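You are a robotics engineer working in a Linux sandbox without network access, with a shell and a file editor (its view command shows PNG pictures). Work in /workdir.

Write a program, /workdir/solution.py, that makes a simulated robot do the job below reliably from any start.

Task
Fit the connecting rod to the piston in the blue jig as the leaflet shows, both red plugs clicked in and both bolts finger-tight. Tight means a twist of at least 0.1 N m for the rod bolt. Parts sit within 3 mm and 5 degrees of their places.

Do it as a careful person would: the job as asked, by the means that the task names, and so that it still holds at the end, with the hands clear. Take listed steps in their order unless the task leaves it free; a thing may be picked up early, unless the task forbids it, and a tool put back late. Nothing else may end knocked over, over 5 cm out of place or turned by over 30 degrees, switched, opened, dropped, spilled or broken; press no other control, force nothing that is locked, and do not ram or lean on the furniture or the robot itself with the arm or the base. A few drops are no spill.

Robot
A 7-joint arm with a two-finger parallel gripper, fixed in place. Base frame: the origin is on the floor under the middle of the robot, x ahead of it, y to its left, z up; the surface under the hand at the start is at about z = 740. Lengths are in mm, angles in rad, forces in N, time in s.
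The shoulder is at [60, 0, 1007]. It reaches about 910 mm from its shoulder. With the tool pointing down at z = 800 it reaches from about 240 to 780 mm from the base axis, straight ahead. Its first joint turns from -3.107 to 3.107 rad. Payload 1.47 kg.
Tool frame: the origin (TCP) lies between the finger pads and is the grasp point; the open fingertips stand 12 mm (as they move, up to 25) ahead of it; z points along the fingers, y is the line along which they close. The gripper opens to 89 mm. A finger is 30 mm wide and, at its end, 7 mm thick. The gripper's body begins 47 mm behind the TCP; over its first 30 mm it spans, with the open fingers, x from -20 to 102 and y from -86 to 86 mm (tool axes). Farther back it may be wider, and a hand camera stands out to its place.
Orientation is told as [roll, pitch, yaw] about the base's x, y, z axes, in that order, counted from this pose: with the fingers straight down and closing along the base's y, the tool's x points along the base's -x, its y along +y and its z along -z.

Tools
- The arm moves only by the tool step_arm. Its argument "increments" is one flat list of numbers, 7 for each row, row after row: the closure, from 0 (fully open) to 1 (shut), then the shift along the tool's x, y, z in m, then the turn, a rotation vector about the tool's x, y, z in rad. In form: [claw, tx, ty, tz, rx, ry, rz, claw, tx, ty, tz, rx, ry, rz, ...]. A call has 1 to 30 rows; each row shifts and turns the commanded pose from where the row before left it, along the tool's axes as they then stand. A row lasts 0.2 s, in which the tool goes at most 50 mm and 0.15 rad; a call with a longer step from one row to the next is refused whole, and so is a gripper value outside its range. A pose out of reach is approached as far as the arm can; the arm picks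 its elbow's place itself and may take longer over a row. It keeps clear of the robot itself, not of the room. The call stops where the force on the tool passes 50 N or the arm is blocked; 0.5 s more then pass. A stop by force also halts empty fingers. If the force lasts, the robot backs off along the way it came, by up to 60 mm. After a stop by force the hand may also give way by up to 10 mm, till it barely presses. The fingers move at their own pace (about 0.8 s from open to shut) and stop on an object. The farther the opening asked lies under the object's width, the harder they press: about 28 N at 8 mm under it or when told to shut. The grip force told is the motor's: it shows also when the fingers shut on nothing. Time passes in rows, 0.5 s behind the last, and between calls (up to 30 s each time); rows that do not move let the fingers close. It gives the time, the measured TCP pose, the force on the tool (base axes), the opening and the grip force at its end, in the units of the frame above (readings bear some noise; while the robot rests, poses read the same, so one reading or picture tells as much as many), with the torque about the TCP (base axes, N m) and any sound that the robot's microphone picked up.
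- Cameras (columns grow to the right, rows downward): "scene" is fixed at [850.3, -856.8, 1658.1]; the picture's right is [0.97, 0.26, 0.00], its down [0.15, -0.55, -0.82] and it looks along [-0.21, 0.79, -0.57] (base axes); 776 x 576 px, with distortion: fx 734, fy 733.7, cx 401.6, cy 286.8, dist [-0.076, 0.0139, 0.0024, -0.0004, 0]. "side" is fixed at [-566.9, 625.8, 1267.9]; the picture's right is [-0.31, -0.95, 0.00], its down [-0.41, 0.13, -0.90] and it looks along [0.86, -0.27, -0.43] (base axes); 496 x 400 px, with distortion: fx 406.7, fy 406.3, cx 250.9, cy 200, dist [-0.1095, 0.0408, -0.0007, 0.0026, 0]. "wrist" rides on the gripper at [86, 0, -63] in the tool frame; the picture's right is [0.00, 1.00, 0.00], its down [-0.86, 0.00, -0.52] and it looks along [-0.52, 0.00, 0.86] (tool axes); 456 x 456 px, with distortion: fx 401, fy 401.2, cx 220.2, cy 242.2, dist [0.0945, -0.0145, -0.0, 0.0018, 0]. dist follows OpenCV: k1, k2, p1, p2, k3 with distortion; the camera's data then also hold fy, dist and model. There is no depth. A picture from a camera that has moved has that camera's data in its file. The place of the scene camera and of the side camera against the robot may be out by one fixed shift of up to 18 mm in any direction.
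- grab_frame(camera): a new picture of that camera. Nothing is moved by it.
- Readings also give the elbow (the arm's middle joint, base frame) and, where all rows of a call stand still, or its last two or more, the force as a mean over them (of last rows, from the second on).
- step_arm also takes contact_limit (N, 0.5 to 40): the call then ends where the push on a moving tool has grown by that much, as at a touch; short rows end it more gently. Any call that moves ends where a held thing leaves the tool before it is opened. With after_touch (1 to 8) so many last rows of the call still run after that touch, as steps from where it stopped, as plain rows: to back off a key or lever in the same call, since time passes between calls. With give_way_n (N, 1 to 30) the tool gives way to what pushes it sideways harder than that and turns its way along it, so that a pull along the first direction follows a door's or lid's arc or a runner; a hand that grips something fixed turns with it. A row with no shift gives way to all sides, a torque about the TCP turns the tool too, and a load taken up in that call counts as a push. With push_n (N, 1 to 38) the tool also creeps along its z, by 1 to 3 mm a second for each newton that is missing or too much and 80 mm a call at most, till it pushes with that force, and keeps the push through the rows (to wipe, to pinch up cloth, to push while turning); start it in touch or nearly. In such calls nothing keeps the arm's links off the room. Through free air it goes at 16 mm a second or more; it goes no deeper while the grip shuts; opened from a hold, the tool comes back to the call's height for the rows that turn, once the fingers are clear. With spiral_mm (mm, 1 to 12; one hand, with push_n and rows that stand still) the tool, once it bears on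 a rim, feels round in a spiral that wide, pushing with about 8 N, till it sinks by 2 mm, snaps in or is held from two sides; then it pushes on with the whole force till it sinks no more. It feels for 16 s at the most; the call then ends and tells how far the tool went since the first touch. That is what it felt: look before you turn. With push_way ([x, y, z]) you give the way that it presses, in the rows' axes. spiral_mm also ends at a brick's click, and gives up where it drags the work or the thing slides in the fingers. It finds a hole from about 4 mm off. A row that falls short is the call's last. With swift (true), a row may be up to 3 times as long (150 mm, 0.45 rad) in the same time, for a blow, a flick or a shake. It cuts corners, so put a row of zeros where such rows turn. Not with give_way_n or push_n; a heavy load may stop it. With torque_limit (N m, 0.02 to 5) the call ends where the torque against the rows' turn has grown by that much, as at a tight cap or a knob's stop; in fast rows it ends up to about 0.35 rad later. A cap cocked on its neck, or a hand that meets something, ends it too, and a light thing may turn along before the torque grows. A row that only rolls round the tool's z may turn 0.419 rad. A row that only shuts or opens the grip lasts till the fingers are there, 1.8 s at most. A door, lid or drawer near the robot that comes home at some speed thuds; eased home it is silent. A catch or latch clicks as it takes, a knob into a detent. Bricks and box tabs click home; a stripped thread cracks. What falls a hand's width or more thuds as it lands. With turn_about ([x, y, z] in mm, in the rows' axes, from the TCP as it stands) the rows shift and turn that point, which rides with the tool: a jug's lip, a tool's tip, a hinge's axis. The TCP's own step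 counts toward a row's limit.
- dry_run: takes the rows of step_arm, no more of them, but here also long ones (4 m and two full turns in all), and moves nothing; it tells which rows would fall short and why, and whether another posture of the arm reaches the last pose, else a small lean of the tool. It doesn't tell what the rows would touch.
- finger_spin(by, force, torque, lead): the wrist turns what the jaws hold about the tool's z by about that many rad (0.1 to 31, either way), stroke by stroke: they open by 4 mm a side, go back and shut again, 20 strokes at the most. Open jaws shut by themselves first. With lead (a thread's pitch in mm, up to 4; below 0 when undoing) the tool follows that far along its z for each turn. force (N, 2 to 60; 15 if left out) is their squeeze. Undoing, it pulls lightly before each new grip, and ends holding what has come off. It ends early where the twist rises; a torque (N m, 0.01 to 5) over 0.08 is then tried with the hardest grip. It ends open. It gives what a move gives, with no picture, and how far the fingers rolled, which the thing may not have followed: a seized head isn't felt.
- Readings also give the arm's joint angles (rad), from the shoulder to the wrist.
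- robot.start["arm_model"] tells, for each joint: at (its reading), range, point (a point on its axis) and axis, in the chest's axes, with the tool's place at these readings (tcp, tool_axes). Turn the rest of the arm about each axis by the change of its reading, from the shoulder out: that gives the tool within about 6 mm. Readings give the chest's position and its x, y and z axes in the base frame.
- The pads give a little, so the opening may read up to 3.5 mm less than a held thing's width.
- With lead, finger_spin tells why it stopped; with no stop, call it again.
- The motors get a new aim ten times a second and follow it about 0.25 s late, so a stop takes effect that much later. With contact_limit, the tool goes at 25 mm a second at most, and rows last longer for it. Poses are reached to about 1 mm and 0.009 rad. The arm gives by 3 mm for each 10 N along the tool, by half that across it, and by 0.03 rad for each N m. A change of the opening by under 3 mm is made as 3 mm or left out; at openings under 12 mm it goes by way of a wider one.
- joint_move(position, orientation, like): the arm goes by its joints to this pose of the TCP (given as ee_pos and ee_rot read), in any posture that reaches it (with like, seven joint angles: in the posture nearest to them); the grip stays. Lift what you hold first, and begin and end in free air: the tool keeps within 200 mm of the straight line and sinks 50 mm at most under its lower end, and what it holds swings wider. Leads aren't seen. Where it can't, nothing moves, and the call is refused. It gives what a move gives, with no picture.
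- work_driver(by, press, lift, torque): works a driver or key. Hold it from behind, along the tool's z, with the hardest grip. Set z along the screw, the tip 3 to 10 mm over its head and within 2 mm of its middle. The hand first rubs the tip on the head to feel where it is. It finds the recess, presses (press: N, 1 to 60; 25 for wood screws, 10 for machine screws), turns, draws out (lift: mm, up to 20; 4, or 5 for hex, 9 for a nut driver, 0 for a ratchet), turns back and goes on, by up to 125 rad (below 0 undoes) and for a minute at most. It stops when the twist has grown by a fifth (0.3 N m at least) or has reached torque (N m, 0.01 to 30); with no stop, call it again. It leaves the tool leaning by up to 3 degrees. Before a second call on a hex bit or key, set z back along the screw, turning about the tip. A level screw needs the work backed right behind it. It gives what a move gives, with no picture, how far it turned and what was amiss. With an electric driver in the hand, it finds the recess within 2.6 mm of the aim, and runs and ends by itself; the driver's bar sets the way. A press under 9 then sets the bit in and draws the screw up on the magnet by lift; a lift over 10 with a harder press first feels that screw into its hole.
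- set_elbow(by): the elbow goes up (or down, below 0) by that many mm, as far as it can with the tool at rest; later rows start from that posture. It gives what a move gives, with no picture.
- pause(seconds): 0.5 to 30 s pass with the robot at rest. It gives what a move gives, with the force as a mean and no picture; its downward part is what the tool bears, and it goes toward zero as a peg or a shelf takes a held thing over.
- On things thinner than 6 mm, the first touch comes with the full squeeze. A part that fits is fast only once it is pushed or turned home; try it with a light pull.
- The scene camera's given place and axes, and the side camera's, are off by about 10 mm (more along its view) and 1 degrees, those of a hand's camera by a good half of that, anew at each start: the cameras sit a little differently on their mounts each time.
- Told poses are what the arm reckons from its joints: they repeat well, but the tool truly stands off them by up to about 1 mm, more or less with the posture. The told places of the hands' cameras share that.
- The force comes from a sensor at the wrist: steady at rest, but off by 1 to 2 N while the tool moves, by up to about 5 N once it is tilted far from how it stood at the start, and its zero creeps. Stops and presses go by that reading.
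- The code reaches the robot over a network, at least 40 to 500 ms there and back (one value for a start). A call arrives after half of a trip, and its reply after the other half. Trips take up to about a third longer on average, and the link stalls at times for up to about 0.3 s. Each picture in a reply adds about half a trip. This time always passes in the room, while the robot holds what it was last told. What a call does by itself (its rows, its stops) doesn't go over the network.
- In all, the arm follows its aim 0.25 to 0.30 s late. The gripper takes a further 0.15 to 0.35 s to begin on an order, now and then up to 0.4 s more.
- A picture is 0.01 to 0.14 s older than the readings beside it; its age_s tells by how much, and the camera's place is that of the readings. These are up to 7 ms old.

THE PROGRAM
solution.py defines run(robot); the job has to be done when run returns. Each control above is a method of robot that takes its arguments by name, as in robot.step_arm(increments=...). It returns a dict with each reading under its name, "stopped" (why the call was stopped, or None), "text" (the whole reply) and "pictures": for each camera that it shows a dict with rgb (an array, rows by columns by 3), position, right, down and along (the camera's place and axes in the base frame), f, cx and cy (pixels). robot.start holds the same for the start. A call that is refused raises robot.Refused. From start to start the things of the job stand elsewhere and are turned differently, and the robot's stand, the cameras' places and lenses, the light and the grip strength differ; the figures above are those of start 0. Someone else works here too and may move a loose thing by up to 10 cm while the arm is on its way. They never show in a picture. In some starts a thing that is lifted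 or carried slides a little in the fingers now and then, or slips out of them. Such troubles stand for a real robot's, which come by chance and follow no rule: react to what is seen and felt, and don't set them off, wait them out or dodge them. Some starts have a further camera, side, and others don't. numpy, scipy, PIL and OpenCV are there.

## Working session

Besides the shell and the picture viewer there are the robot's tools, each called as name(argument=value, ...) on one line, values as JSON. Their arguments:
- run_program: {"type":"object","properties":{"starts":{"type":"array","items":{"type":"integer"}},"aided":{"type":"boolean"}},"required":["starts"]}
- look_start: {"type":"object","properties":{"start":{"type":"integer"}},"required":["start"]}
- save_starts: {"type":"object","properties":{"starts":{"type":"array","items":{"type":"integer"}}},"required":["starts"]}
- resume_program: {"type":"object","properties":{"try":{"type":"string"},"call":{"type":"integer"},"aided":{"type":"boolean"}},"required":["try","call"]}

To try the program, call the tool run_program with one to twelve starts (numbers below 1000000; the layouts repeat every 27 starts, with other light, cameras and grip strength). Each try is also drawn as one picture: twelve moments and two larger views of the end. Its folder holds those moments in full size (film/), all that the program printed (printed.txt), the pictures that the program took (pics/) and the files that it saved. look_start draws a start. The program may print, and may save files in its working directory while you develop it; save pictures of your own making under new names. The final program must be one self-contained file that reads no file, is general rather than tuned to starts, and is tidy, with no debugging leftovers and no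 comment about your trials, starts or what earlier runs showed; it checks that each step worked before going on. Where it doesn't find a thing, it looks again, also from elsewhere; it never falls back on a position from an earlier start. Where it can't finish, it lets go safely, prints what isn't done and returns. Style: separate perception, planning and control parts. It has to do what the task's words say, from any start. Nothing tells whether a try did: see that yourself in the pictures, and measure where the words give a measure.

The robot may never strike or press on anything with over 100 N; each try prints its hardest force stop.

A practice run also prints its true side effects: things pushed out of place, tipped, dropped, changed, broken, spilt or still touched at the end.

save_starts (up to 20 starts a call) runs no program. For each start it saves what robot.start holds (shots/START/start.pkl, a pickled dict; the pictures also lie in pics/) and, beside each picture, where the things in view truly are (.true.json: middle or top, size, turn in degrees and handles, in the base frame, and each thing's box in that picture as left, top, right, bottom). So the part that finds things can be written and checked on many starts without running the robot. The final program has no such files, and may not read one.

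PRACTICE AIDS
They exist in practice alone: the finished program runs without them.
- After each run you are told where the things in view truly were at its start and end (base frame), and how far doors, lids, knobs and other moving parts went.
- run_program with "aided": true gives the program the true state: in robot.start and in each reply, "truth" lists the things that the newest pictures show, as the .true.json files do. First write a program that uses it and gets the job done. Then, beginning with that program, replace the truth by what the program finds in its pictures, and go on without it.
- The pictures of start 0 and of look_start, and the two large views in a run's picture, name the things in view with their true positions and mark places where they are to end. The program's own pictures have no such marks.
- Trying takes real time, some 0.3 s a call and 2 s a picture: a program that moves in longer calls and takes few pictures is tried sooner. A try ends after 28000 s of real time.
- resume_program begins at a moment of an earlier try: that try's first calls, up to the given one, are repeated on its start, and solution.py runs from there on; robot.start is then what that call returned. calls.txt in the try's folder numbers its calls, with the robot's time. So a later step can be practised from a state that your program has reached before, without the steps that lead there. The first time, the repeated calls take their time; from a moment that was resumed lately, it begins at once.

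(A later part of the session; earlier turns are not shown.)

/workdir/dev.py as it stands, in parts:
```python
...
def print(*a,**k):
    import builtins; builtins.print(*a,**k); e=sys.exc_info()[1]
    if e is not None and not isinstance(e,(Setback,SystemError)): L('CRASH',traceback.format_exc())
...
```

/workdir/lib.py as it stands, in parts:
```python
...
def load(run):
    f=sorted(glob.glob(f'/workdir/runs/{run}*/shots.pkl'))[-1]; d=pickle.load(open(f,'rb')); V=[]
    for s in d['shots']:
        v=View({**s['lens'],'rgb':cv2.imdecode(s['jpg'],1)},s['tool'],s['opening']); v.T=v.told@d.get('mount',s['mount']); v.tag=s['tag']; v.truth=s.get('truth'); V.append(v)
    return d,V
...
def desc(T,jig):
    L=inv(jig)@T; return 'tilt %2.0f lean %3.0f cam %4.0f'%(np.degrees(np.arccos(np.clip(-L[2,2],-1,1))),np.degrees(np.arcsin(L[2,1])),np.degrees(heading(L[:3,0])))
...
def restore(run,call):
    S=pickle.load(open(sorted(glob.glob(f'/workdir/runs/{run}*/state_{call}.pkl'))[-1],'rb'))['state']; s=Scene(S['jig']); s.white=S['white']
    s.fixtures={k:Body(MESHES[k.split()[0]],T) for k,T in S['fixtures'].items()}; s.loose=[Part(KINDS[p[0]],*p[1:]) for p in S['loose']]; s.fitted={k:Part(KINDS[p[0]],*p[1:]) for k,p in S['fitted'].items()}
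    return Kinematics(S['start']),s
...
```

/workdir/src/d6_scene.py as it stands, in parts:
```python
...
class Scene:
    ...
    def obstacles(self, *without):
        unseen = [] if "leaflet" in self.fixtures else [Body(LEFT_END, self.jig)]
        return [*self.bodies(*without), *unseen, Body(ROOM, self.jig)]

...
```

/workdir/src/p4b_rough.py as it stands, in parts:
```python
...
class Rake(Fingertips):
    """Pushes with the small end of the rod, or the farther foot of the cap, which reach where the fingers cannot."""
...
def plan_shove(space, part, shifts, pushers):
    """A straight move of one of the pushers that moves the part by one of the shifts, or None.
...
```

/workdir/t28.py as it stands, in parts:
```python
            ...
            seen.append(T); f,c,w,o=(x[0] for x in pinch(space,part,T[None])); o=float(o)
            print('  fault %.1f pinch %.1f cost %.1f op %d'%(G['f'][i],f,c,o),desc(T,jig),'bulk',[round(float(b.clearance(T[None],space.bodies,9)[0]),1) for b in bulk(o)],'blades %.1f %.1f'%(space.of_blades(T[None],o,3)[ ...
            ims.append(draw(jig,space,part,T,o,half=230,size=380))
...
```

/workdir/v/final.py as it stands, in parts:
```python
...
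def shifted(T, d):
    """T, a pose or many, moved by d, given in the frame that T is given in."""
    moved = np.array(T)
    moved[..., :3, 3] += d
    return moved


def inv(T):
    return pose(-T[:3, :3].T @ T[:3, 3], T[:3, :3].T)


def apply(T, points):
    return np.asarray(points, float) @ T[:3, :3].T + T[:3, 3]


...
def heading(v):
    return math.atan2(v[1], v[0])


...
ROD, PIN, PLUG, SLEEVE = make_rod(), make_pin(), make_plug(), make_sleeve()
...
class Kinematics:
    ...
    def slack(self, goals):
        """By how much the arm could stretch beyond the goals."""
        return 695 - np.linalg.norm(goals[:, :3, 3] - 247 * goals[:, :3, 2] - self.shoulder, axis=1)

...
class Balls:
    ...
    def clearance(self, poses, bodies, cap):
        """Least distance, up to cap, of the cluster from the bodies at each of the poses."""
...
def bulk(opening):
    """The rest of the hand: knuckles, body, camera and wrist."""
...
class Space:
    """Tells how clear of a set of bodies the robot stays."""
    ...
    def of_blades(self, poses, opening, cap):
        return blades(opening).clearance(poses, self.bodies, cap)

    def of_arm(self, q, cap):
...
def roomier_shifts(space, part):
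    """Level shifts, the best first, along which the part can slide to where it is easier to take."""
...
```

```bash
cd /workdir && cat src/p4b_rough.py; cat src/p2_room.py
```

```text
NOSE = 20 * Z
ROD_END = Mesh([lathe([(0, -12), (18.2, -12), (18.2, 12), (0, 12)], 32)], spacing=4)


def random_tools(point, nose, scatter, count=24000):
    """Tool poses that point downward in any way, with the nose, a point in the tool's frame, about the point."""
    ways = DICE.normal(size=(count, 3))
    ways[:, 2] = -np.abs(ways[:, 2]) - 0.25 * np.hypot(ways[:, 0], ways[:, 1])
    z, y = unit(ways), unit(np.cross(ways, DICE.normal(size=(count, 3))))
    poses = np.tile(np.eye(4), (count, 1, 1))
    poses[:, :3, :3] = np.stack([np.cross(y, z), y, z], 2)
    offsets = DICE.uniform(-1, 1, (count, 3)) * scatter * np.where(DICE.random((count, 1)) < 0.5, [1, 0, 1], 1)
    poses[:, :3, 3] = point + np.einsum("nij,nj->ni", poses[:, :3, :3], offsets - nose)
    return poses


def climb(space, poses, nose, judge, rounds=60):
    """Tool poses without a fault, found by bettering the given ones at random; judge gives faults and costs."""
    kinematics = space.kinematics

    def rate(poses, q, reached):
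        faults, costs = judge(poses)
        beyond = shortfall(q, kinematics.low + kinematics.ABOVE_LOW + 0.05) + shortfall(
            -q, kinematics.BELOW_HIGH + 0.05 - kinematics.high)
        room = space.of_arm(q, 15)
        faults = faults + 0.3 * shortfall(room, 4) + 30 * beyond.sum(1) + 50 * ~reached
        return faults, 3 * (faults > 0) + faults + 0.3 * (costs + kinematics.strain(q) + 0.03 * (15 - room))

    poses = poses[kinematics.in_reach(poses)]
    if len(poses) < 100:
        return poses[:0]
    poses = poses[np.argsort(np.concatenate([judge(some)[0] for some in np.array_split(poses, 10)]))[:1500]]
    q, reached = kinematics.solve(poses)
    faults, scores = rate(poses, q, reached)
    for keep, size in zip(np.geomspace(400, 50, rounds).astype(int), np.geomspace(1, 0.15, rounds)):
        best, brood = np.argsort(scores)[:keep], 1200 // keep
        poses, q, faults, scores = poses[best], q[best], faults[best], scores[best]
        parents = np.repeat(np.arange(len(best)), brood)
        steps = DICE.normal(size=(len(parents), 6)) * size * DICE.uniform(0.2, 1.3, (len(parents), 1))
        tried = poses[parents]
        tried[:, :3, 3] += tried[:, :3, :3] @ nose + steps[:, :3] * [4, 4, 1.5]
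        tried[:, :3, :3] = turn(0.13 * steps[:, 3:]) @ tried[:, :3, :3]
        tried[:, :3, 3] -= tried[:, :3, :3] @ nose
        tried_q, reached = kinematics.refine(tried, q[parents], 8)
        tried_faults, tried_scores = rate(tried, tried_q, reached)
        child = np.argmin(tried_scores.reshape(-1, brood), axis=1) + np.arange(len(best)) * brood
        better = tried_scores[child] < scores
        for old, new in ((poses, tried), (q, tried_q), (faults, tried_faults), (scores, tried_scores)):
            old[better] = new[child[better]]
    order = np.argsort(scores)
    return poses[order[faults[order] == 0]]


def crowding(space, poses, openings, with_bulk=True):
    """Faults and costs of the hand's nearness to things, each pose with its own opening."""
    faults, costs = np.zeros(len(poses)), np.zeros(len(poses))
    for opening in np.unique(openings):
        index = np.flatnonzero(openings == opening)
        room = space.of_blades(poses[index], float(opening), 2.5)
        faults[index] += shortfall(room, 0.7)
        costs[index] += 0.4 * (2.5 - room)
        for balls in bulk(float(opening)) if with_bulk else ():
            room = balls.clearance(poses[index], space.bodies, 8)
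            faults[index] += 0.5 * shortfall(room, 2.6)
            costs[index] += 0.03 * (8 - room) ** 2
    return faults, costs


def pinch(space, part, poses):
    """How jaws at the poses would close on the part: faults, costs, the width held and the opening needed."""
    points = apply(part.T, thinned(part.mesh.points, part.mesh.radius / 14)).astype(np.float32)
    axes, origins = poses[:, :3, :3].astype(np.float32), poses[:, None, :3, 3].astype(np.float32)
    x, y, z = np.moveaxis((points - origins) @ axes, 2, 0)
    tips = np.array([fingertip(min(2 * half + 4, 88)) for half in np.abs(y).max(1)], np.float32)[:, None]
    inside = np.minimum(np.minimum(15 - np.abs(x), tips - z), z - tips + 40)
    faults, ends, middles, spreads = np.zeros(len(poses)), [], [], 0
    for side in (y, -y):
        firm = side - np.maximum(2.5 - inside, 0)
        outmost = firm.max(1, keepdims=True)
        ends.append(np.max(side - 10 * np.maximum(-1.5 - inside, 0), axis=1))
        faults += shortfall(outmost[:, 0], ends[-1] - 0.3) + shortfall(inside.max(1), 3.5)
        weights = np.exp((firm - outmost) / 0.5)
        weights /= weights.sum(1, keepdims=True)
        middles.append(np.stack([np.sum(weights * x, 1), np.sum(weights * z, 1)], 1))
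        spreads += np.sqrt(np.sum(weights * ((x - middles[-1][:, :1]) ** 2 + (z - middles[-1][:, 1:]) ** 2), 1))
    width, opening = np.clip(ends[0] + ends[1], 1, 88), 2 * np.maximum(*ends) + 4
    skew = np.maximum(np.linalg.norm(middles[0] - middles[1], axis=1) - 0.7 * spreads, 0) / width
    middle = np.einsum("ni,nij->nj", part.middle - poses[:, :3, 3], poses[:, :3, :3])
    lever = np.linalg.norm(middle[:, ::2] - (middles[0] + middles[1]) / 2, axis=1)
    centred = np.tile(shifted(part.T, 2 * Z), (len(poses), 1, 1))
    centred[:, :3, 3] += poses[:, :3, 1] * (ends[1] - ends[0])[:, None] / 2
    faults += shortfall(load_of(part.kind, np.eye(4)).clearance(centred, space.bodies, 1), -1)
    faults += shortfall(5, centred[:, 2, 3] - part.T[2, 3]) + 10 * shortfall(0.7, skew)
    faults += 0.3 * shortfall(86, opening) + 0.3 * shortfall(width, 5)
    costs = 2.5 * skew + 8 * shortfall(0.3, skew) + 0.03 * lever + 0.04 * np.abs(ends[0] - ends[1])
    costs += 0.15 * shortfall(spreads, 6)
    return faults, costs, 4 * np.floor(width / 4), np.clip(4 * np.ceil(opening / 4), 12, 88)


def rough_holds(space, part):
    """Holds that take the part from where it lies in any way at all."""
    beside = Space(space.kinematics, [*space.bodies, part])

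    def judge(poses):
        faults, costs, widths, openings = pinch(space, part, poses)
        (f1, c1), (f2, c2) = crowding(beside, poses, openings), crowding(space, poses, widths, False)
        return faults + f1 + f2, costs + c1 + c2 + 1.2 * (1 + poses[:, 2, 2])

    poses = climb(space, random_tools(part.middle, NOSE, [15, 38, 5]), NOSE, judge)
    if not len(poses):
        return ()
    _, costs, _, openings = pinch(space, part, poses)
    return Holds(inv(part.T) @ poses, openings - 4, costs, np.arange(len(poses)))


def aslant(tool):
    """Whether jaws that shut at this pose are apt to squeeze a part out along the bench."""
    return abs(tool[2, 1]) > math.sin(rad(20)) or -tool[2, 2] < math.cos(rad(58))


def roomier_shifts(space, part):
    """Level shifts, the best first, along which the part can slide to where it is easier to take."""
    kind, holds, kinematics = part.kind, holds_of(part.kind), space.kinematics
    tools = (upright(part) @ kind.alike @ holds.T[:, None]).reshape(-1, 4, 4)
    tools = DICE.permutation(tools[(tools[:, 2, 2] < -0.4) & (tools[:, 2, 3] > part.middle[2])])[:4000]
    nearer = shifted(tools, 120 * level(heading(kinematics.shoulder - part.middle)))
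    tools = tools[np.isfinite(space.postures(tools)[1]) | np.isfinite(space.postures(nearer)[1])]
    hand, skin, opening = bulk(24.0), load_of(kind, np.eye(4)), float(np.median(holds.width)) + 5

    def ease(by):
        there = shifted(tools, by)
        rooms = [3 * space.of_blades(there, opening, 5), *(balls.clearance(there, space.bodies, 15) for balls in hand)]
        return np.mean(np.sort(np.min([*rooms, 0.5 * kinematics.slack(there)], axis=0))[-5:])

    found, now = [], ease(0 * Z) if len(tools) else np.inf
    for bearing, length in grid(span(0, 345, 15), (15, 30, 55, 90, 125)):
        by = length * level(rad(bearing))
        path = shifted(np.tile(part.T, (16, 1, 1)), np.linspace(by / 16, 1.1 * by, 16) + 2 * Z)
        if skin.clearance(path, space.bodies, 1).min() > -0.5 and len(tools):
            found.append((ease(by) - now, by))
    return [by for gain, by in sorted(found, key=lambda pair: -pair[0]) if gain > 1.5]


def within_grasp(space, part, by=0.0):
    """Whether one of the grips that are known for the part could get at it, were it shifted so far."""
    return np.isfinite(Station(space, Seat(part.kind, shifted(upright(part), by)), holds_of(part.kind)).least).any()


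def is_stuck(space, part):
    """Whether neither a known grip nor a good choice of upright rough holds could take the part where it lies."""
    if not part.lying or within_grasp(space, part):
        return False
    holds, enough = rough_holds(space, part), 10 if part.kind.lathed else 40
    return len(holds) < enough or sum(not aslant(tool) for tool in part.T @ holds.T) < enough


class Fingertips:
    """Pushes with the fingers; half of a push is of use too."""

    load, nose, shortest, firm, sway = None, NOSE, 0.0, 2.3, 3

    def __init__(self, opening):
        self.opening, self.bodies = opening, fingers(np.eye(4), opening)

    def starts(self, part, way):
        return random_tools(part.middle - 10 * way, self.nose, [15, 3 + 0.6 * self.opening, 8], 10000)

    def crowding(self, space, poses):
        return crowding(space, poses, np.full(len(poses), self.opening))


class Rake(Fingertips):
    """Pushes with the small end of the rod, or the farther foot of the cap, which reach where the fingers cannot."""

    shortest, firm, sway = 0.8, 3.0, 7

    def __init__(self, kind, hold, opening):
        if kind is ROD:
            self.bodies = [Body(ROD_END, inv(hold) @ pose((0, 0, PIN_HEIGHT - SPLIT_HEIGHT)) @ Z_TO_X)]
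            self.nose = self.bodies[0].middle
        else:
            self.bodies = [Body(kind.mesh, inv(hold))]
            self.nose = max(apply(inv(hold), grid([0], (-BOLT_SPAN, BOLT_SPAN), [18])), key=lambda foot: foot[2])
        self.opening, self.load, self.up = opening, load_of(kind, hold), inv(hold)[:3, 2]

    def starts(self, part, way):
        poses = random_tools(part.middle - 26 * way + 14 * Z, self.nose, [6, 6, 6], 20000)
        return poses[poses[:, 2, :3] @ self.up > 0.6]

    def crowding(self, space, poses):
        faults, costs = super().crowding(space, poses)
        room = self.load.clearance(shifted(poses, 4 * Z), space.bodies, 7)
        slant = np.arccos(np.clip(poses[:, 2, :3] @ self.up, -1, 1))
        faults += shortfall(room, 4) + shortfall(self.load.clearance(poses, space.bodies, 3), 2.5)
        height = (poses[:, :3, :3] @ self.nose + poses[:, :3, 3])[:, 2] - BENCH_HEIGHT
        return faults + 10 * shortfall(rad(45), slant), costs + 0.5 * (7 - room) + 2 * slant ** 2 + height


def raking_seat(jig):
    """A place in the air for the cap, which calls for a firm hold with a foot far ahead and away from the camera."""
    holds = holds_of(CAP)
    aside, _, ahead = np.transpose([Rake(CAP, T, 24).nose for T in holds.T])
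    merits = np.where(holds.cost < 0.3, 0.3 * ahead + 0.15 * np.abs(aside) - 2.5 * (aside > 0), -np.inf)
    return Seat(CAP, jig @ pose((0, -120, 260)), bias=merits.max() - merits)


def plan_shove(space, part, shifts, pushers):
    """A straight move of one of the pushers that moves the part by one of the shifts, or None.

    It is given as the pusher, the tool's pose and posture at the start, and the shift.
    """
    skin, tried = apply(part.T, thinned(part.mesh.points, part.mesh.radius / 8)), []

    def bite(pusher, poses):
        local = (skin - poses[:, None, :3, 3]) @ poses[:, :3, :3]
        return -np.min([body.mesh.distance(apply(inv(body.T), local), 12).min(1) for body in pusher.bodies], axis=0)

    def judge(poses, pusher, by):
        way, sway = unit(by), pusher.sway * np.cross(unit(by), Z)
        needed = max(17 * way, pusher.shortest * by, key=np.linalg.norm)
        faults, costs = np.mean([pusher.crowding(space, shifted(poses, share * needed)) for share in (0, 0.5, 1)], 0)
        onward = sum(pusher.crowding(space, shifted(poses, share * by))[0] for share in (0.7, 1.05))
        bites = np.min([bite(pusher, shifted(poses, (6 + pusher.sway) * way + side * sway)) for side in (1, -1)], 0)
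        faults = 2 * faults + shortfall(-bite(pusher, poses), pusher.sway - 1) + shortfall(bites, pusher.firm)
        return faults, costs - bites + np.sqrt(onward)

    def unlike_the_others(by):
        return all(np.linalg.norm(by - other) > 0.4 * np.linalg.norm(other) for other in tried)

    for by in itertools.islice(filter(unlike_the_others, shifts), 3):
        tried.append(by)
        for pusher in pushers:
            way, length = unit(by), np.linalg.norm(by) + pusher.sway
            poses = climb(space, pusher.starts(part, way), pusher.nose, lambda poses: judge(poses, pusher, by), 40)[:10]
            starts = [(T, q) for T, q, cost in zip(poses, *space.postures(poses)) if np.isfinite(cost)]
            for run, (T, q) in itertools.product(np.arange(length, max(14, pusher.shortest * length), -3), starts):
                if space.line(q, T, shifted(T, run * way), pusher.opening, pusher.load) is not None:
                    return pusher, T, q, run * way
    return None


class Balls:
    """A cluster of balls that stands for a piece of the robot, or for what it carries."""

    def __init__(self, *sets):
        self.centres = np.concatenate([centres for _, centres in sets])
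        self.radii = np.concatenate([np.full(len(centres), float(radius)) for radius, centres in sets])
        self.middle = (self.centres.min(0) + self.centres.max(0)) / 2
        self.bound = np.max(np.linalg.norm(self.centres - self.middle, axis=1) + self.radii)

    def clearance(self, poses, bodies, cap):
        """Least distance, up to cap, of the cluster from the bodies at each of the poses."""
        least = np.full(len(poses), float(cap))
        middles = poses[:, :3, :3] @ self.middle + poses[:, :3, 3]
        for body in bodies:
            reach = self.bound + cap
            near = np.flatnonzero(body.mesh.distance(apply(inv(body.T), middles), reach + 1) < reach)
            for index in np.array_split(near, 1 + len(near) // 2000) if len(near) else ():
                local = inv(body.T) @ poses[index]
                points = self.centres @ local[:, :3, :3].transpose(0, 2, 1) + local[:, None, :3, 3]
                found = body.mesh.distance(points, self.radii.max() + cap) - self.radii
                least[index] = np.minimum(least[index], found.min(1))
        return least


def both_sides(points):
    return np.concatenate([points, points * [1, -1, 1]])


@functools.lru_cache(None)
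def blades(opening):
    """The thin ends of the fingers, which have to go close to things."""
    half, tip = opening / 2, fingertip(opening)
    points = grid(span(-15.4, 15.4, 3.85), (half, half + 3.7, half + 7.4), tip - span(0, 16, 4))
    skin = (np.abs(points[:, 0]) > 15) | (np.abs(points[:, 1] - half - 3.7) > 1) | (points[:, 2] > tip - 1)
    return Balls((0, both_sides(points[skin])),
                 (6, both_sides(grid((-10.5, -3.5, 3.5, 10.5), [half + 6.5], tip - span(22, 43, 7)))))


@functools.lru_cache(None)
def bulk(opening):
    """The rest of the hand: knuckles, body, camera and wrist."""
    half, tip = opening / 2, fingertip(opening)
    link = math.asin((half - 9) / 55) + rad(24.4)
    knuckle = np.array([0, 29.5 + 55.5 * math.sin(link), -93 + 55.5 * math.cos(link)])
    links = np.concatenate([np.linspace(end, knuckle, 5) for end in ([0, 35, -91], [0, half + 22, tip - 61])])
    return [Balls((10, both_sides(links)), (10, both_sides(grid((-6, 6), [half + 11], [tip - 50])))),
            Balls((13, grid((-9, 9), span(-38, 38, 19), [-59])), (28, grid([0], (-24, 0, 24), [-90])),
                  (37, grid([0], (-12, 12), [-125])), (14, grid([-43], (-6, 6), (-90, -108))),
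                  (8, grid([12], span(-36, 36, 12), [-39])), (12, grid([17], span(-32, 32, 16), (-59, -78)))),
            Balls((19, grid([90], (-3, 3), [-82])), (12, np.linspace([45, 0, -121], [75, 0, -98], 3))),
            Balls((44, grid([0], [0], span(-215, -165, 25))), (55, grid([0], [0], [-245])))]


def load_of(kind, hold):
    """A part that is held with the tool at `hold` in its own frame."""
    return Balls((0, apply(inv(hold), kind.skin)))


class Space:
    """Tells how clear of a set of bodies the robot stays."""

    def __init__(self, kinematics, bodies):
        self.kinematics = kinematics
        self.bodies = [*bodies, Body(PEDESTAL, np.eye(4))]

    def of_bulk(self, poses, opening, cap):
        least = np.full(len(poses), float(cap))
        for balls in bulk(opening):
            index = np.flatnonzero(least > 0)
            found = balls.clearance(poses[index], [*self.bodies, Body(TRUNK, np.eye(4))], cap)
            least[index] = np.minimum(least[index], found)
        return least

    def of_blades(self, poses, opening, cap):
        return blades(opening).clearance(poses, self.bodies, cap)

    def of_arm(self, q, cap):
        _, joints, _ = self.kinematics.forward(q)
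        elbow, wrist, neck = joints[:, 3], joints[:, 5], joints[:, 6]
        shares = np.linspace(0, 1, 6)[:, None, None]
        centres = np.concatenate([elbow + shares * (wrist - elbow), [(wrist + neck) / 2]])
        radii = np.array([105, 95, 85, 75, 70, 70, 65])[:, None]
        found = [body.mesh.distance(apply(inv(body.T), centres), 105 + cap) - radii for body in self.bodies]
        found.append(TRUNK.distance(centres[3:], 105 + cap) - 40)
        return np.minimum(np.concatenate(found).min(0), cap)

    def margins(self, q, opening, load=None, poses=None, cap=15):
        """Least clearance of the whole robot and its load in each of the postures."""
        poses = self.kinematics.forward(q)[0] if poses is None else poses
        found = [self.of_bulk(poses, opening, cap + 2) - 2, self.of_blades(poses, opening, cap), self.of_arm(q, cap)]
        if load is not None:
            found.append(load.clearance(poses, self.bodies, cap))
        return np.min(found, axis=0)

    def postures(self, goals):
        """The easiest free posture for each tool pose, and its cost, which is infinite without one."""
        best, costs = np.zeros((len(goals), 7)), np.full(len(goals), np.inf)
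        index = np.flatnonzero(self.kinematics.in_reach(goals))
        for swing, bend in ((0, 1.4), (0, -0.7), (0.7, 1.0), (-0.7, 1.0)):
            if not len(index):
                break
            q, reached = self.kinematics.solve(goals[index], swing, bend)
            room = self.of_arm(q, 25)
            cost = np.where(reached & (room > 3), self.kinematics.strain(q) + 0.003 * (25 - room) ** 2, np.inf)
            better = cost < costs[index]
            best[index[better]], costs[index[better]] = q[better], cost[better]
            index = index[(costs[index] > 0.5) & (q[:, 3] > 0.9)]
        return best, costs

    def line(self, q, start, end, opening, load=None, least=0.5):
        """The posture at the end of a straight move from posture q, or None if it is not free."""
        count = 2 + int(np.dot(gap(start, end), (1, 150)) / 6)
        poses = np.array([between(start, end, s) for s in np.linspace(0, 1, count)])
        path, reached = self.kinematics.refine(poses, np.tile(q, (count, 1)))
        if not reached.all() or not self.kinematics.within_limits(path[1:]).all():
            return None
        if np.abs(np.diff(path, axis=0)).max() > 0.15:
            return None
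        margins = self.margins(path, opening, load, poses, cap=5)
        return path[-1] if margins.min() > min(least, margins[0] - 0.3, max(margins[-1] - 0.3, 0.5)) else None
```

```bash
cd /workdir && cat src/p4c_transfer.py; ls runs/073_start153/state* runs/073_start154/state*; grep fixtures runs/073_start153/log.txt runs/073_start154/log.txt | cut -c1-200
```

```text
def clear_spots(space, jig, radius):
    """Places on the bench, the roomiest first, where a part can be set down to take it anew."""
    places = grid(span(-300, 560, 20), span(BENCH[0, 1] + max(radius + 10, 45), BENCH[1, 1] - 70, 15), [0])
    spots, things = apply(jig, places), [body for body in space.bodies if body.mesh is not ROOM]

    def room_at(height, cap):
        return np.min([body.mesh.distance(apply(inv(body.T), spots + Z * height), cap) for body in things], axis=0)

    reach = np.linalg.norm((spots - space.kinematics.shoulder)[:, :2], axis=1)
    merit = (room_at(15, 70) / 70 + np.minimum(room_at(130, 170), WALL - places[:, 1]) / 170 - np.abs(reach - 470) / 250
             + np.minimum(places[:, 1] - BENCH[0, 1], 100) / 120 + np.minimum(BENCH[1, 0] - places[:, 0], 150) / 200)
    merit[room_at(8, 80) < min(radius, 50) + 10] = -np.inf
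    while np.isfinite(merit.max()):
        spot = spots[np.argmax(merit)]
        yield spot
        merit[np.linalg.norm(spots - spot, axis=1) < 90] = -np.inf


def stages(space, spot, kind, rest, all_round=False):
    """Poses that lay a part on the spot, clear of all else, in a rest and turned every way that matters."""
    skin = load_of(kind, np.eye(4))
    for yaw in span(0, 330, 30):
        if all_round or abs(rest[2, 2]) < 0.99 or yaw < (1 if kind.lathed else 180):
            T = spin(Z, rad(yaw)) @ rest
            T = shifted(T, spot - [*apply(T, kind.mesh.middle)[:2], apply(T, kind.mesh.corners)[:, 2].min()])
            if skin.clearance(shifted(T, 6 * Z)[None], space.bodies, 5)[0] > 4:
                yield T


def source(kind, T):
    """The place from which a part is taken; the rod has far to rise, and may call for a nearly level tool."""
    return Seat(kind, T, runs=(165, 60, 14), steepest=rad(80)) if kind is ROD else Seat(kind, T)


class Transfer:
    """Plans how a part gets to its seat.

    A plan is the visit that picks the part up and the seat to bring it to: its own, or one on the bench
    from which it can be taken in a better way. The bolder the plan, the more the choice is left to chance.
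    """

    REGRASP_COST, TIPPING_COST, DEAD_END_COST = 2.0, 8.0, 30.0

    def __init__(self, space, jig, part, seat, boldness):
        self.space, self.jig, self.part, self.boldness, self.holds = space, jig, part, boldness, holds_of(part.kind)
        self.spots = list(itertools.islice(clear_spots(space, jig, part.mesh.radius), 4))
        self.place = self._station(seat)
        self.to_place = self.holds.cost + self.place.least
        self.has_way_in = np.isfinite(self.to_place.min())

    def _station(self, seat):
        station = Station(self.space, seat, self.holds)
        whims = DICE.random((self.holds.family.max() + 1, len(station.alike)))
        station.cost += self.boldness * whims[self.holds.family]
        return station

    def by_grips(self):
        """A plan with the grips that are known for the kind of part, or None."""
        kind, holds = self.part.kind, self.holds
        pick = self._station(source(kind, upright(self.part)))
        best, visits = cheapest([pick, self.place], holds.cost)
        plan, to_pick = visits and (visits[0], self.place.seat), holds.cost + pick.least
        if not np.isfinite(to_pick.min()) or best < self.REGRASP_COST + 0.5 * to_pick.min() + self.to_place.min():
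            return plan
        if plan and kind is ROD:
            return plan
        first = Station(self.space, pick.seat, holds[holds.best_of_each_family(to_pick)])
        cost, staged = self._by_way_of_bench(first, self._lays_at_rest, best, self._few(self.to_place))
        if cost > self.DEAD_END_COST and not kind.lathed:
            first = Station(self.space, pick.seat, holds[np.isfinite(to_pick)])
            staged = self._by_way_of_bench(first, self._lays_at_rest, cost, self._in_two_steps)[1] or staged
        return staged or plan

    def anyhow(self):
        """A plan with any hold that gets the part out of a tight place, or None."""
        part, holds = self.part, rough_holds(self.space, self.part)
        if not len(holds):
            return None
        pick = Seat(part.kind, part.T, runs=(45, 14, 5), options=[(0, 4, 0)], steepest=rad(100))
        first = Station(self.space, pick, holds, AS_IT_IS)
        cost, staged = self._by_way_of_bench(first, self._lays_as_it_is, np.inf, self._few(self.to_place))
        if cost > self.DEAD_END_COST and not part.kind.lathed:
            staged = self._by_way_of_bench(first, self._lays_as_it_is, cost, self._in_two_steps)[1] or staged
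        return staged

    def _lays_at_rest(self, spot):
        """Seats on the spot at which the part may be let go, each with the pose in which it comes to rest."""
        space, kind = self.space, self.part.kind
        spreads = ((13, 0), (7, 0.6), (4, 1.2))
        options = [(drop, spread, 0.15 * drop + extra) for drop in kind.drops for spread, extra in spreads]
        lays = [(Seat(kind, T, options=options), T) for rest in kind.rests for T in stages(space, spot, kind, rest)]
        if kind.tipped is not None:
            options = [(0, spread, self.TIPPING_COST + extra) for spread, extra in spreads]
            lays += [(Seat(kind, T @ kind.tipped, options=options), T)
                     for T in stages(space, spot, kind, kind.rests[0], True) if self._has_room_to_rock(T)]
        return lays

    def _has_room_to_rock(self, T):
        kind = self.part.kind
        ends = T @ np.array([kind.tipped, HALF_TURN @ kind.tipped])
        return (in_box(apply(inv(self.jig), ends[:, :3, 3])[:, :2], BENCH[0] + 45, BENCH[1] - 45).all()
                and load_of(kind, np.eye(4)).clearance(shifted(ends, 6 * Z), self.space.bodies, 5).min() > 4)

    def _lays_as_it_is(self, spot):
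        kind, options = self.part.kind, [(0, 4, 0), (3, 4, 1), (7, 4, 2)]
        return [(Seat(kind, T, options=options, steepest=rad(100)), T)
                for T in stages(self.space, spot, kind, pose(R=self.part.T[:3, :3]), True)]

    def _few(self, costs):
        """The best hold of each family, at these costs."""
        return Holds(self.holds.T, self.holds.width, costs)[self.holds.best_of_each_family(costs)]

    def _from_stage(self, T, holds):
        """The least cost of taking the part from where it is laid at T, and on to its seat, with one of the holds."""
        return self.REGRASP_COST + np.min(Station(self.space, source(self.part.kind, T), holds).least + holds.cost)

    def _in_two_steps(self):
        """The holds, with their costs, that bring the part to its seat at once or by way of the bench."""
        holds, costs, direct = self.holds, self.to_place, self._few(self.to_place)
        for seat, T in (lay for spot in self.spots[:2] for lay in self._lays_at_rest(spot)):
            onward = self._from_stage(T, direct)
            if np.isfinite(onward):
                costs = np.minimum(costs, onward + 0.5 * (holds.cost + Station(self.space, seat, holds).least))
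        return Holds(holds.T, holds.width, costs)[np.isfinite(costs)]

    def _by_way_of_bench(self, first, lays, best, second):
        """The cost and the plan with a hold of the first station, a lay and a second hold; or best and None."""
        plan = None
        for spot in self.spots:
            for seat, T in lays(spot):
                there = Station(self.space, seat, first.holds, first.alike)
                if np.isfinite(there.least).any():
                    dead_end = self.DEAD_END_COST if T[2, :3] @ upright(self.part)[2, :3] > 0.9 else np.inf
                    onward = min(self._from_stage(T, second), dead_end) + self.boldness * DICE.random()
                    if onward + 0.5 * np.min(there.least + first.least + first.holds.cost) < best:
                        cost, visits = cheapest([first, there], first.holds.cost)
                        if onward + 0.5 * cost < best:
                            best, plan = onward + 0.5 * cost, (visits[0], seat)
            if best < second.cost.min() + 7 or len(second) > 400 and best < self.DEAD_END_COST:
                break
        return best, plan


runs/073_start153/state_129.pkl
runs/073_start153/state_163.pkl
runs/073_start153/state_195.pkl
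runs/073_start153/state_225.pkl
runs/073_start153/state_261.pkl
runs/073_start153/state_270.pkl
runs/073_start153/state_293.pkl
runs/073_start153/state_305.pkl
runs/073_start153/state_374.pkl
runs/073_start153/state_383.pkl
runs/073_start153/state_425.pkl
runs/073_start153/state_91.pkl
runs/073_start154/state_221.pkl
runs/073_start154/state_305.pkl
runs/073_start154/state_357.pkl
runs/073_start154/state_389.pkl
runs/073_start154/state_417.pkl
runs/073_start154/state_446.pkl
runs/073_start154/state_662.pkl
runs/073_start154/state_753.pkl
runs/073_start154/state_759.pkl
runs/073_start154/state_762.pkl
runs/073_start154/state_768.pkl
runs/073_start154/state_771.pkl
runs/073_start154/state_92.pkl
runs/073_start153/log.txt:fixtures stand [135.  58.] wide board [-212.    9.] narrow board [269.   1.] leaflet [-562.    1.] 4s
runs/073_start153/log.txt:fixtures stand [135.  58.] wide board [-212.    9.] narrow board [269.   1.] leaflet [-562.    1.] 5s
runs/073_start154/log.txt:fixtures stand [136.  24.] wide board [-193.  -12.] narrow board [264. -22.] leaflet [-540.   47.] 5s
runs/073_start154/log.txt:fixtures stand [136.  24.] wide board [-193.  -12.] narrow board [264. -22.] leaflet [-540.   47.] 5s
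runs/073_start154/log.txt:    fixtures stand [136.  24.] wide board [-193.  -13.] narrow board [264. -22.] leaflet [-540.   46.] 4s
runs/073_start154/log.txt:    fixtures stand [136.  24.] wide board [-193.  -12.] narrow board [264. -22.] leaflet [-540.   46.] 4s
```

```bash
cd /workdir && cat t39.py | head -30; grep -n "plan (\|picked" runs/073_start153/log.txt | head -3; cat > t78.py <<'EOF'
from lib import *
import lib
kin,s=restore('073_start153',91); J=s.jig; Ji=inv(J)
print('shoulder',apply(Ji,kin.shoulder))
for p in s.loose: print(p.kind.name,apply(Ji,p.middle).round(),end='; ')
for k,b in s.fixtures.items(): print(k,apply(Ji,b.T[:3,3]).round(),np.degrees(heading((Ji@b.T)[:3,0])).round(),end='; ')
part=min(s.loose,key=lambda p:np.linalg.norm(apply(Ji,p.middle)-[8,113,8])); rod=[p for p in s.loose if p.kind is ROD][0]; s.loose.remove(rod)
sp=Space(kin,s.obstacles(part)); t=time.time()
sh=roomier_shifts(sp,part); print('\nshifts',[(x@J[:3,:2]).round().astype(int).tolist() for x in sh],time.time()-t)
d=pickle.load(open('runs/073_start153/shots.pkl','rb')); hold=[x['load'][1] for x in d['shots'] if x['load'] and x['load'][0]=='rod'][0]
print(hold.round(2)); pickle.dump(hold,open('v/rodhold.pkl','wb'))
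EOF
export OMP_NUM_THREADS=1 OPENBLAS_NUM_THREADS=1; python t78.py; cat src/p1_kin.py | sed -n 1,93p
```

```text
__name__='x'; exec(open('/workdir/t24.py').read())
def rs(r): return ''.join('L' if l[2] else 'J' for l in r) if r else 'NOROUTE'
ims=[]
for st in map(int,sys.argv[1:]):
    p,stage=CASES[st]; jig,sp0,rod,rseat=state_at(st,'rod'); plan=plan_transfer(sp0,jig,rod,rseat,0); v=plan[0]; K=sp0.kinematics
    _,late,part,seat=state_near(st,np.array(p),stage)
    space=Space(K,[b for b in sp0.bodies[:-1] if not(isinstance(b,Part) and np.linalg.norm(b.middle-part.middle)<1)])
    #_shifts(space,part); print(st,'hold',desc(v.tool,jig),'shifts',[((b@jig[:3,:2]).round().astype(int).tolist(),within_grasp(late,Part(part.kind,shifted(part.T,b)))) for b in sh[:8]],'%.0fs'%(time.time()-t),flush=True)
    t=time.time(); r=plan_shove(space,part,filter(lambda by:within_grasp(late,part,.8*by) and within_grasp(late,part,by),roomier_shifts(space,part)),[RodEnd(v.hold,24.)])
    if not r: print(st,'NO RAKE %.0fs'%(time.time()-t),flush=True); continue
    pu,T,q,by=r; R=inv(jig)@T@inv(v.hold)
    print(st,'rake',(by@jig[:3,:2]).round(),desc(T,jig),'rod z',R[:3,2].round(2),'x',R[:3,0].round(2),'end',apply(inv(jig)@T,pu.nose).round(1),'bulk',[round(space.of_bulk(shifted(T,s*by)[None],24.,20)[0]) for s in(0,.5,1)],'load',[round(pu.load.clearance(shifted(T,s*by+10*Z)[None],space.bodies,20)[0]) for s in(0,.5,1)],'%.0fs'%(time.time()-t),rs(Router(Space(K,[*space.bodies,part]),24.,pu.load).route(v.loaded_q,v.loaded,q,T)),'grasp after',within_grasp(late,Part(part.kind,shifted(part.T,by-pu.sway*unit(by)))),flush=True)
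    ims.append(draw(jig,Space(K,[*space.bodies[:-1],Part(ROD,T@inv(v.hold))]),part,T,24,size=400))
if ims: cv2.imwrite('v/a%s.png'%sys.argv[1],np.hstack(ims))
8:  plan ('[136.3  46.2 161.5] tilt 0 lean 0 cam 96', 'w 24.0 op 37', '') 1s
9:  picked op 24.1 refit 0.6 mm 0.1 deg [c111 p28]
24:  plan ('[ -35.2 -155.5   29.9] tilt 10 lean -0 cam -147', 'w 27.4 op 40', '') 2s
shoulder [ 252.71 -544.03  267.57]
rod [135.  58.  92.]; plug [-209.  -11.   27.]; core [376. 125.  28.]; plug [266. -89.  27.]; pin [ -12. -140.   14.]; cap [490.  33.  17.]; bolt [-204.  -52.   14.]; bolt [-300.  -26.   11.]; shell [389.  32.  13.]; sleeve [  8. 113.   8.]; shell [329. -33.  16.]; sleeve [-287.   59.   16.]; stand [135.  58.   0.] 6.0; wide board [-212.    9.   -0.] 2.0; narrow board [269.   1.  -0.] -0.0; leaflet [-562.    1.    1.] 10.0; 
shifts [[-90, 0], [-87, 23], [-55, 0], [-121, 32], [-53, 14], [-87, -23], [55, 0], [53, -14], [-48, 27], [29, -8], [30, 0], [-53, -14], [26, -15], [29, 8], [15, 0], [8, -13], [14, -4], [0, -15], [14, 4], [4, -14], [11, 11], [11, -11], [13, 8], [-29, -8], [13, -7]] 16.888882398605347
[[  0.     1.     0.     0.  ]
 [  1.     0.    -0.   -11.33]
 [ -0.     0.    -1.    -6.42]
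 [  0.     0.     0.     1.  ]]
# ======================================================================================
# Planning
# ======================================================================================

class Kinematics:
    """Forward and inverse kinematics of the arm, for many postures at once."""

    ABOVE_LOW = np.array([0.1, 0.1, 0.1, 0.6, 0.2, 0.2, 0.25])
    BELOW_HIGH = np.array([0.1, 0.1, 0.1, 0.15, 0.2, 0.2, 0.25])

    def __init__(self, start):
        model = start["arm_model"]
        chest = pose(start["chest position"], np.array(start["chest axes"]).T)
        self.zero = np.array(model["at"])
        self.points = apply(chest, model["point"])
        self.axes = unit(np.array(model["axis"]) @ chest[:3, :3].T)
        axes = Rotation.from_matrix(np.array(model["tool_axes"]).T).as_matrix()
        self.tool = chest @ pose(model["tcp"], axes)
        self.low, self.high = np.array(model["range"]).T
        self.shoulder = self.points[1]
        self.cross = np.array([np.cross(np.eye(3), a) for a in self.axes])

    def forward(self, q):
        """Tool poses, and a point and the axis of each joint."""
        q = np.atleast_2d(q) - self.zero
        n = len(q)
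        R, t = np.tile(np.eye(3), (n, 1, 1)), np.zeros((n, 3))
        points, axes = np.empty((n, 7, 3)), np.empty((n, 7, 3))
        for i, K in enumerate(self.cross):
            points[:, i], axes[:, i] = R @ self.points[i] + t, R @ self.axes[i]
            s, c = np.sin(q[:, i, None, None]), np.cos(q[:, i, None, None])
            R = R @ (np.eye(3) + s * K + (1 - c) * (K @ K))
            t = points[:, i] - R @ self.points[i]
        T = np.tile(np.eye(4), (n, 1, 1))
        T[:, :3, :3], T[:, :3, 3] = R @ self.tool[:3, :3], R @ self.tool[:3, 3] + t
        return T, points, axes

    def refine(self, goals, q, rounds=25):
        """Postures near q that reach the goals, joint 3 held; and whether they do."""
        q = np.array(q, float)
        free = [0, 1, 3, 4, 5, 6]
        error = np.zeros((len(q), 6))
        busy = np.arange(len(q))
        for _ in range(rounds):
            T, points, axes = self.forward(q[busy])
            G = goals[busy]
            error[busy, :3] = (G[:, :3, 3] - T[:, :3, 3]) / 300
            error[busy, 3:] = rotvec(G[:, :3, :3] @ T[:, :3, :3].transpose(0, 2, 1))
            J = np.concatenate([np.cross(axes, T[:, None, :3, 3] - points) / 300, axes], 2)[:, free]
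            step = np.linalg.solve(J @ J.transpose(0, 2, 1) + 4e-4 * np.eye(6),
                                   J @ error[busy, :, None])[..., 0]
            step /= np.maximum(1, np.abs(step).max(1, keepdims=True) / 0.5)
            q[busy[:, None], free] += step
            q[:, 3] = np.maximum(q[:, 3], self.low[3] + self.ABOVE_LOW[3] - 0.02)
            busy = busy[np.abs(error[busy]).max(1) > 3e-4]
            if not len(busy):
                break
        return q, np.abs(error).max(1) < 1e-3

    def within_limits(self, q):
        return np.all((q > self.low + self.ABOVE_LOW) & (q < self.high - self.BELOW_HIGH), axis=-1)

    def solve(self, goals, swing=0.0, bend=1.4):
        """Elbow-up postures for the goals, with joint 3 at swing; and which of them are valid."""
        goals = np.asarray(goals).reshape(-1, 4, 4)
        wrist = goals[:, :3, 3] - 250 * goals[:, :3, 2] - self.shoulder
        q = np.tile([0.0, 0.35, swing, 1.35, 0.0, bend, 0.0], (len(goals), 1))
        q[:, 0] = np.arctan2(wrist[:, 1], wrist[:, 0]) - 0.7 * swing
        T = self.forward(q)[0]
        D = T[:, :3, :3].transpose(0, 2, 1) @ goals[:, :3, :3]
        q[:, 6] = np.arctan2(D[:, 1, 0] - D[:, 0, 1], D[:, 0, 0] + D[:, 1, 1])
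        q, reached = self.refine(goals, q)
        q[:, [0, 4, 6]] = (q[:, [0, 4, 6]] + np.pi) % (2 * np.pi) - np.pi
        return q, reached & self.within_limits(q)

    def slack(self, goals):
        """By how much the arm could stretch beyond the goals."""
        return 695 - np.linalg.norm(goals[:, :3, 3] - 247 * goals[:, :3, 2] - self.shoulder, axis=1)

    def in_reach(self, goals):
        return self.slack(goals) > -30

    @staticmethod
    def strain(q):
        """A cost for postures that are near a limit, stretched, folded or at the wrist's dead point."""
        def over(value, limit):
            return np.maximum(value - limit, 0)

        _, _, swing, elbow, roll, bend, twirl = q.T
        return (0.4 * np.abs(swing) + 2 * over(elbow, 2.55) + 2 * over(0.95, elbow) + 0.4 * over(np.abs(roll), 1.2)
                + 3 * over(0.45, np.abs(bend)) + 0.3 * (bend < 0) + 1.5 * over(np.abs(twirl), 2.1))
```

```bash
cd /workdir && cat > t79.py <<'EOF'
from lib import *
import lib,re,inspect
src=open('src/p4b_rough.py').read(); c=src[src.index('def climb'):src.index('def crowding')].replace('    order = np.argsort(scores)\n','    order = np.argsort(scores); BEST[:]=[faults[order[0]],poses[order[0]],q[order[0]],(faults==0).sum()]\n')
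lib.BEST=BEST=[]; exec(c,lib.__dict__)
kin,s=restore('073_start153',91); J=s.jig; Ji=inv(J)
part=min(s.loose,key=lambda p:np.linalg.norm(apply(Ji,p.middle)-[8,113,8])); rod=[p for p in s.loose if p.kind is ROD][0]; s.loose.remove(rod)
sp=Space(kin,s.obstacles(part)); hold=pickle.load(open('v/rodhold.pkl','rb'))
pu=Rake(ROD,hold,24.)
for a in sys.argv[1:]:
    by=J[:3,:2]@np.array(a.split(','),float); t=time.time()
    r=plan_shove(sp,part,[by],[pu]); f,T,q,n=BEST; nd=.8*by
    rooms=lambda T:[round(float(x[0]),1) for x in (sp.of_blades(T[None],24.,9),*(b.clearance(T[None],sp.bodies,9) for b in bulk(24.)),pu.load.clearance(shifted(T,4*Z)[None],sp.bodies,9),kin.slack(T[None]))]
    print(a,bool(r),'fault %.1f n %d'%(f,n),apply(Ji,T[:3,3]).round(),desc(T,J),'nose',apply(Ji@T,pu.nose).round(),'rooms',rooms(T),rooms(shifted(T,nd)),'arm %.0f'%sp.of_arm(q[None],30)[0],'elbow %.2f'%q[3],'%.0fs'%(time.time()-t),flush=True)
EOF
export OMP_NUM_THREADS=1 OPENBLAS_NUM_THREADS=1; (python t79.py -55,0 -29,-8 30,0 > v/o1.txt &  python t79.py 55,0 26,-15 -20,0 > v/o2.txt; wait); cat v/o1.txt v/o2.txt
```

```text
-55,0 True fault 0.0 n 13 [ 72. 110. 148.] tilt 18 lean  14 cam  -67 nose [ 39. 111.  23.] rooms [4.7, 5.7, 6.9, 9.0, 5.8, 4.6, 43.8] [6.3, 4.6, 6.9, 9.0, 5.8, 5.1, 35.2] arm 30 elbow 1.36 104s
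-29,-8 True fault 0.0 n 50 [ 70. 107. 147.] tilt 20 lean  12 cam  -69 nose [ 36. 118.  23.] rooms [7.1, 5.6, 9.0, 9.0, 9.0, 6.8, 65.6] [9.0, 9.0, 9.0, 9.0, 9.0, 6.8, 67.4] arm 30 elbow 1.49 112s
30,0 True fault 0.0 n 44 [ 36.  98. 136.] tilt 23 lean   6 cam  178 nose [-22. 114.  22.] rooms [1.2, 6.0, 9.0, 9.0, 9.0, 6.7, 61.6] [9.0, 6.0, 9.0, 9.0, 9.0, 6.7, 65.9] arm 30 elbow 1.46 107s
55,0 False fault 0.6 n 0 [ 26. 115. 144.] tilt 24 lean  18 cam  -69 nose [-20. 121.  24.] rooms [9.0, 7.9, 5.2, 9.0, 9.0, 4.1, 45.9] [4.6, 4.3, 5.2, 9.0, 9.0, 6.0, 53.3] arm 30 elbow 1.36 108s
26,-15 True fault 0.0 n 50 [ 40.  98. 132.] tilt 25 lean  -0 cam  152 nose [-18. 128.  21.] rooms [3.0, 3.0, 3.8, 9.0, 9.0, 6.5, 82.4] [9.0, 9.0, 9.0, 9.0, 9.0, 6.5, 97.8] arm 30 elbow 1.57 93s
-20,0 True fault 0.0 n 50 [ 61.  97. 148.] tilt  8 lean   5 cam  178 nose [ 37. 110.  22.] rooms [9.0, 6.3, 9.0, 9.0, 9.0, 6.6, 43.5] [9.0, 6.3, 9.0, 9.0, 9.0, 6.6, 39.2] arm 30 elbow 1.36 130s
```

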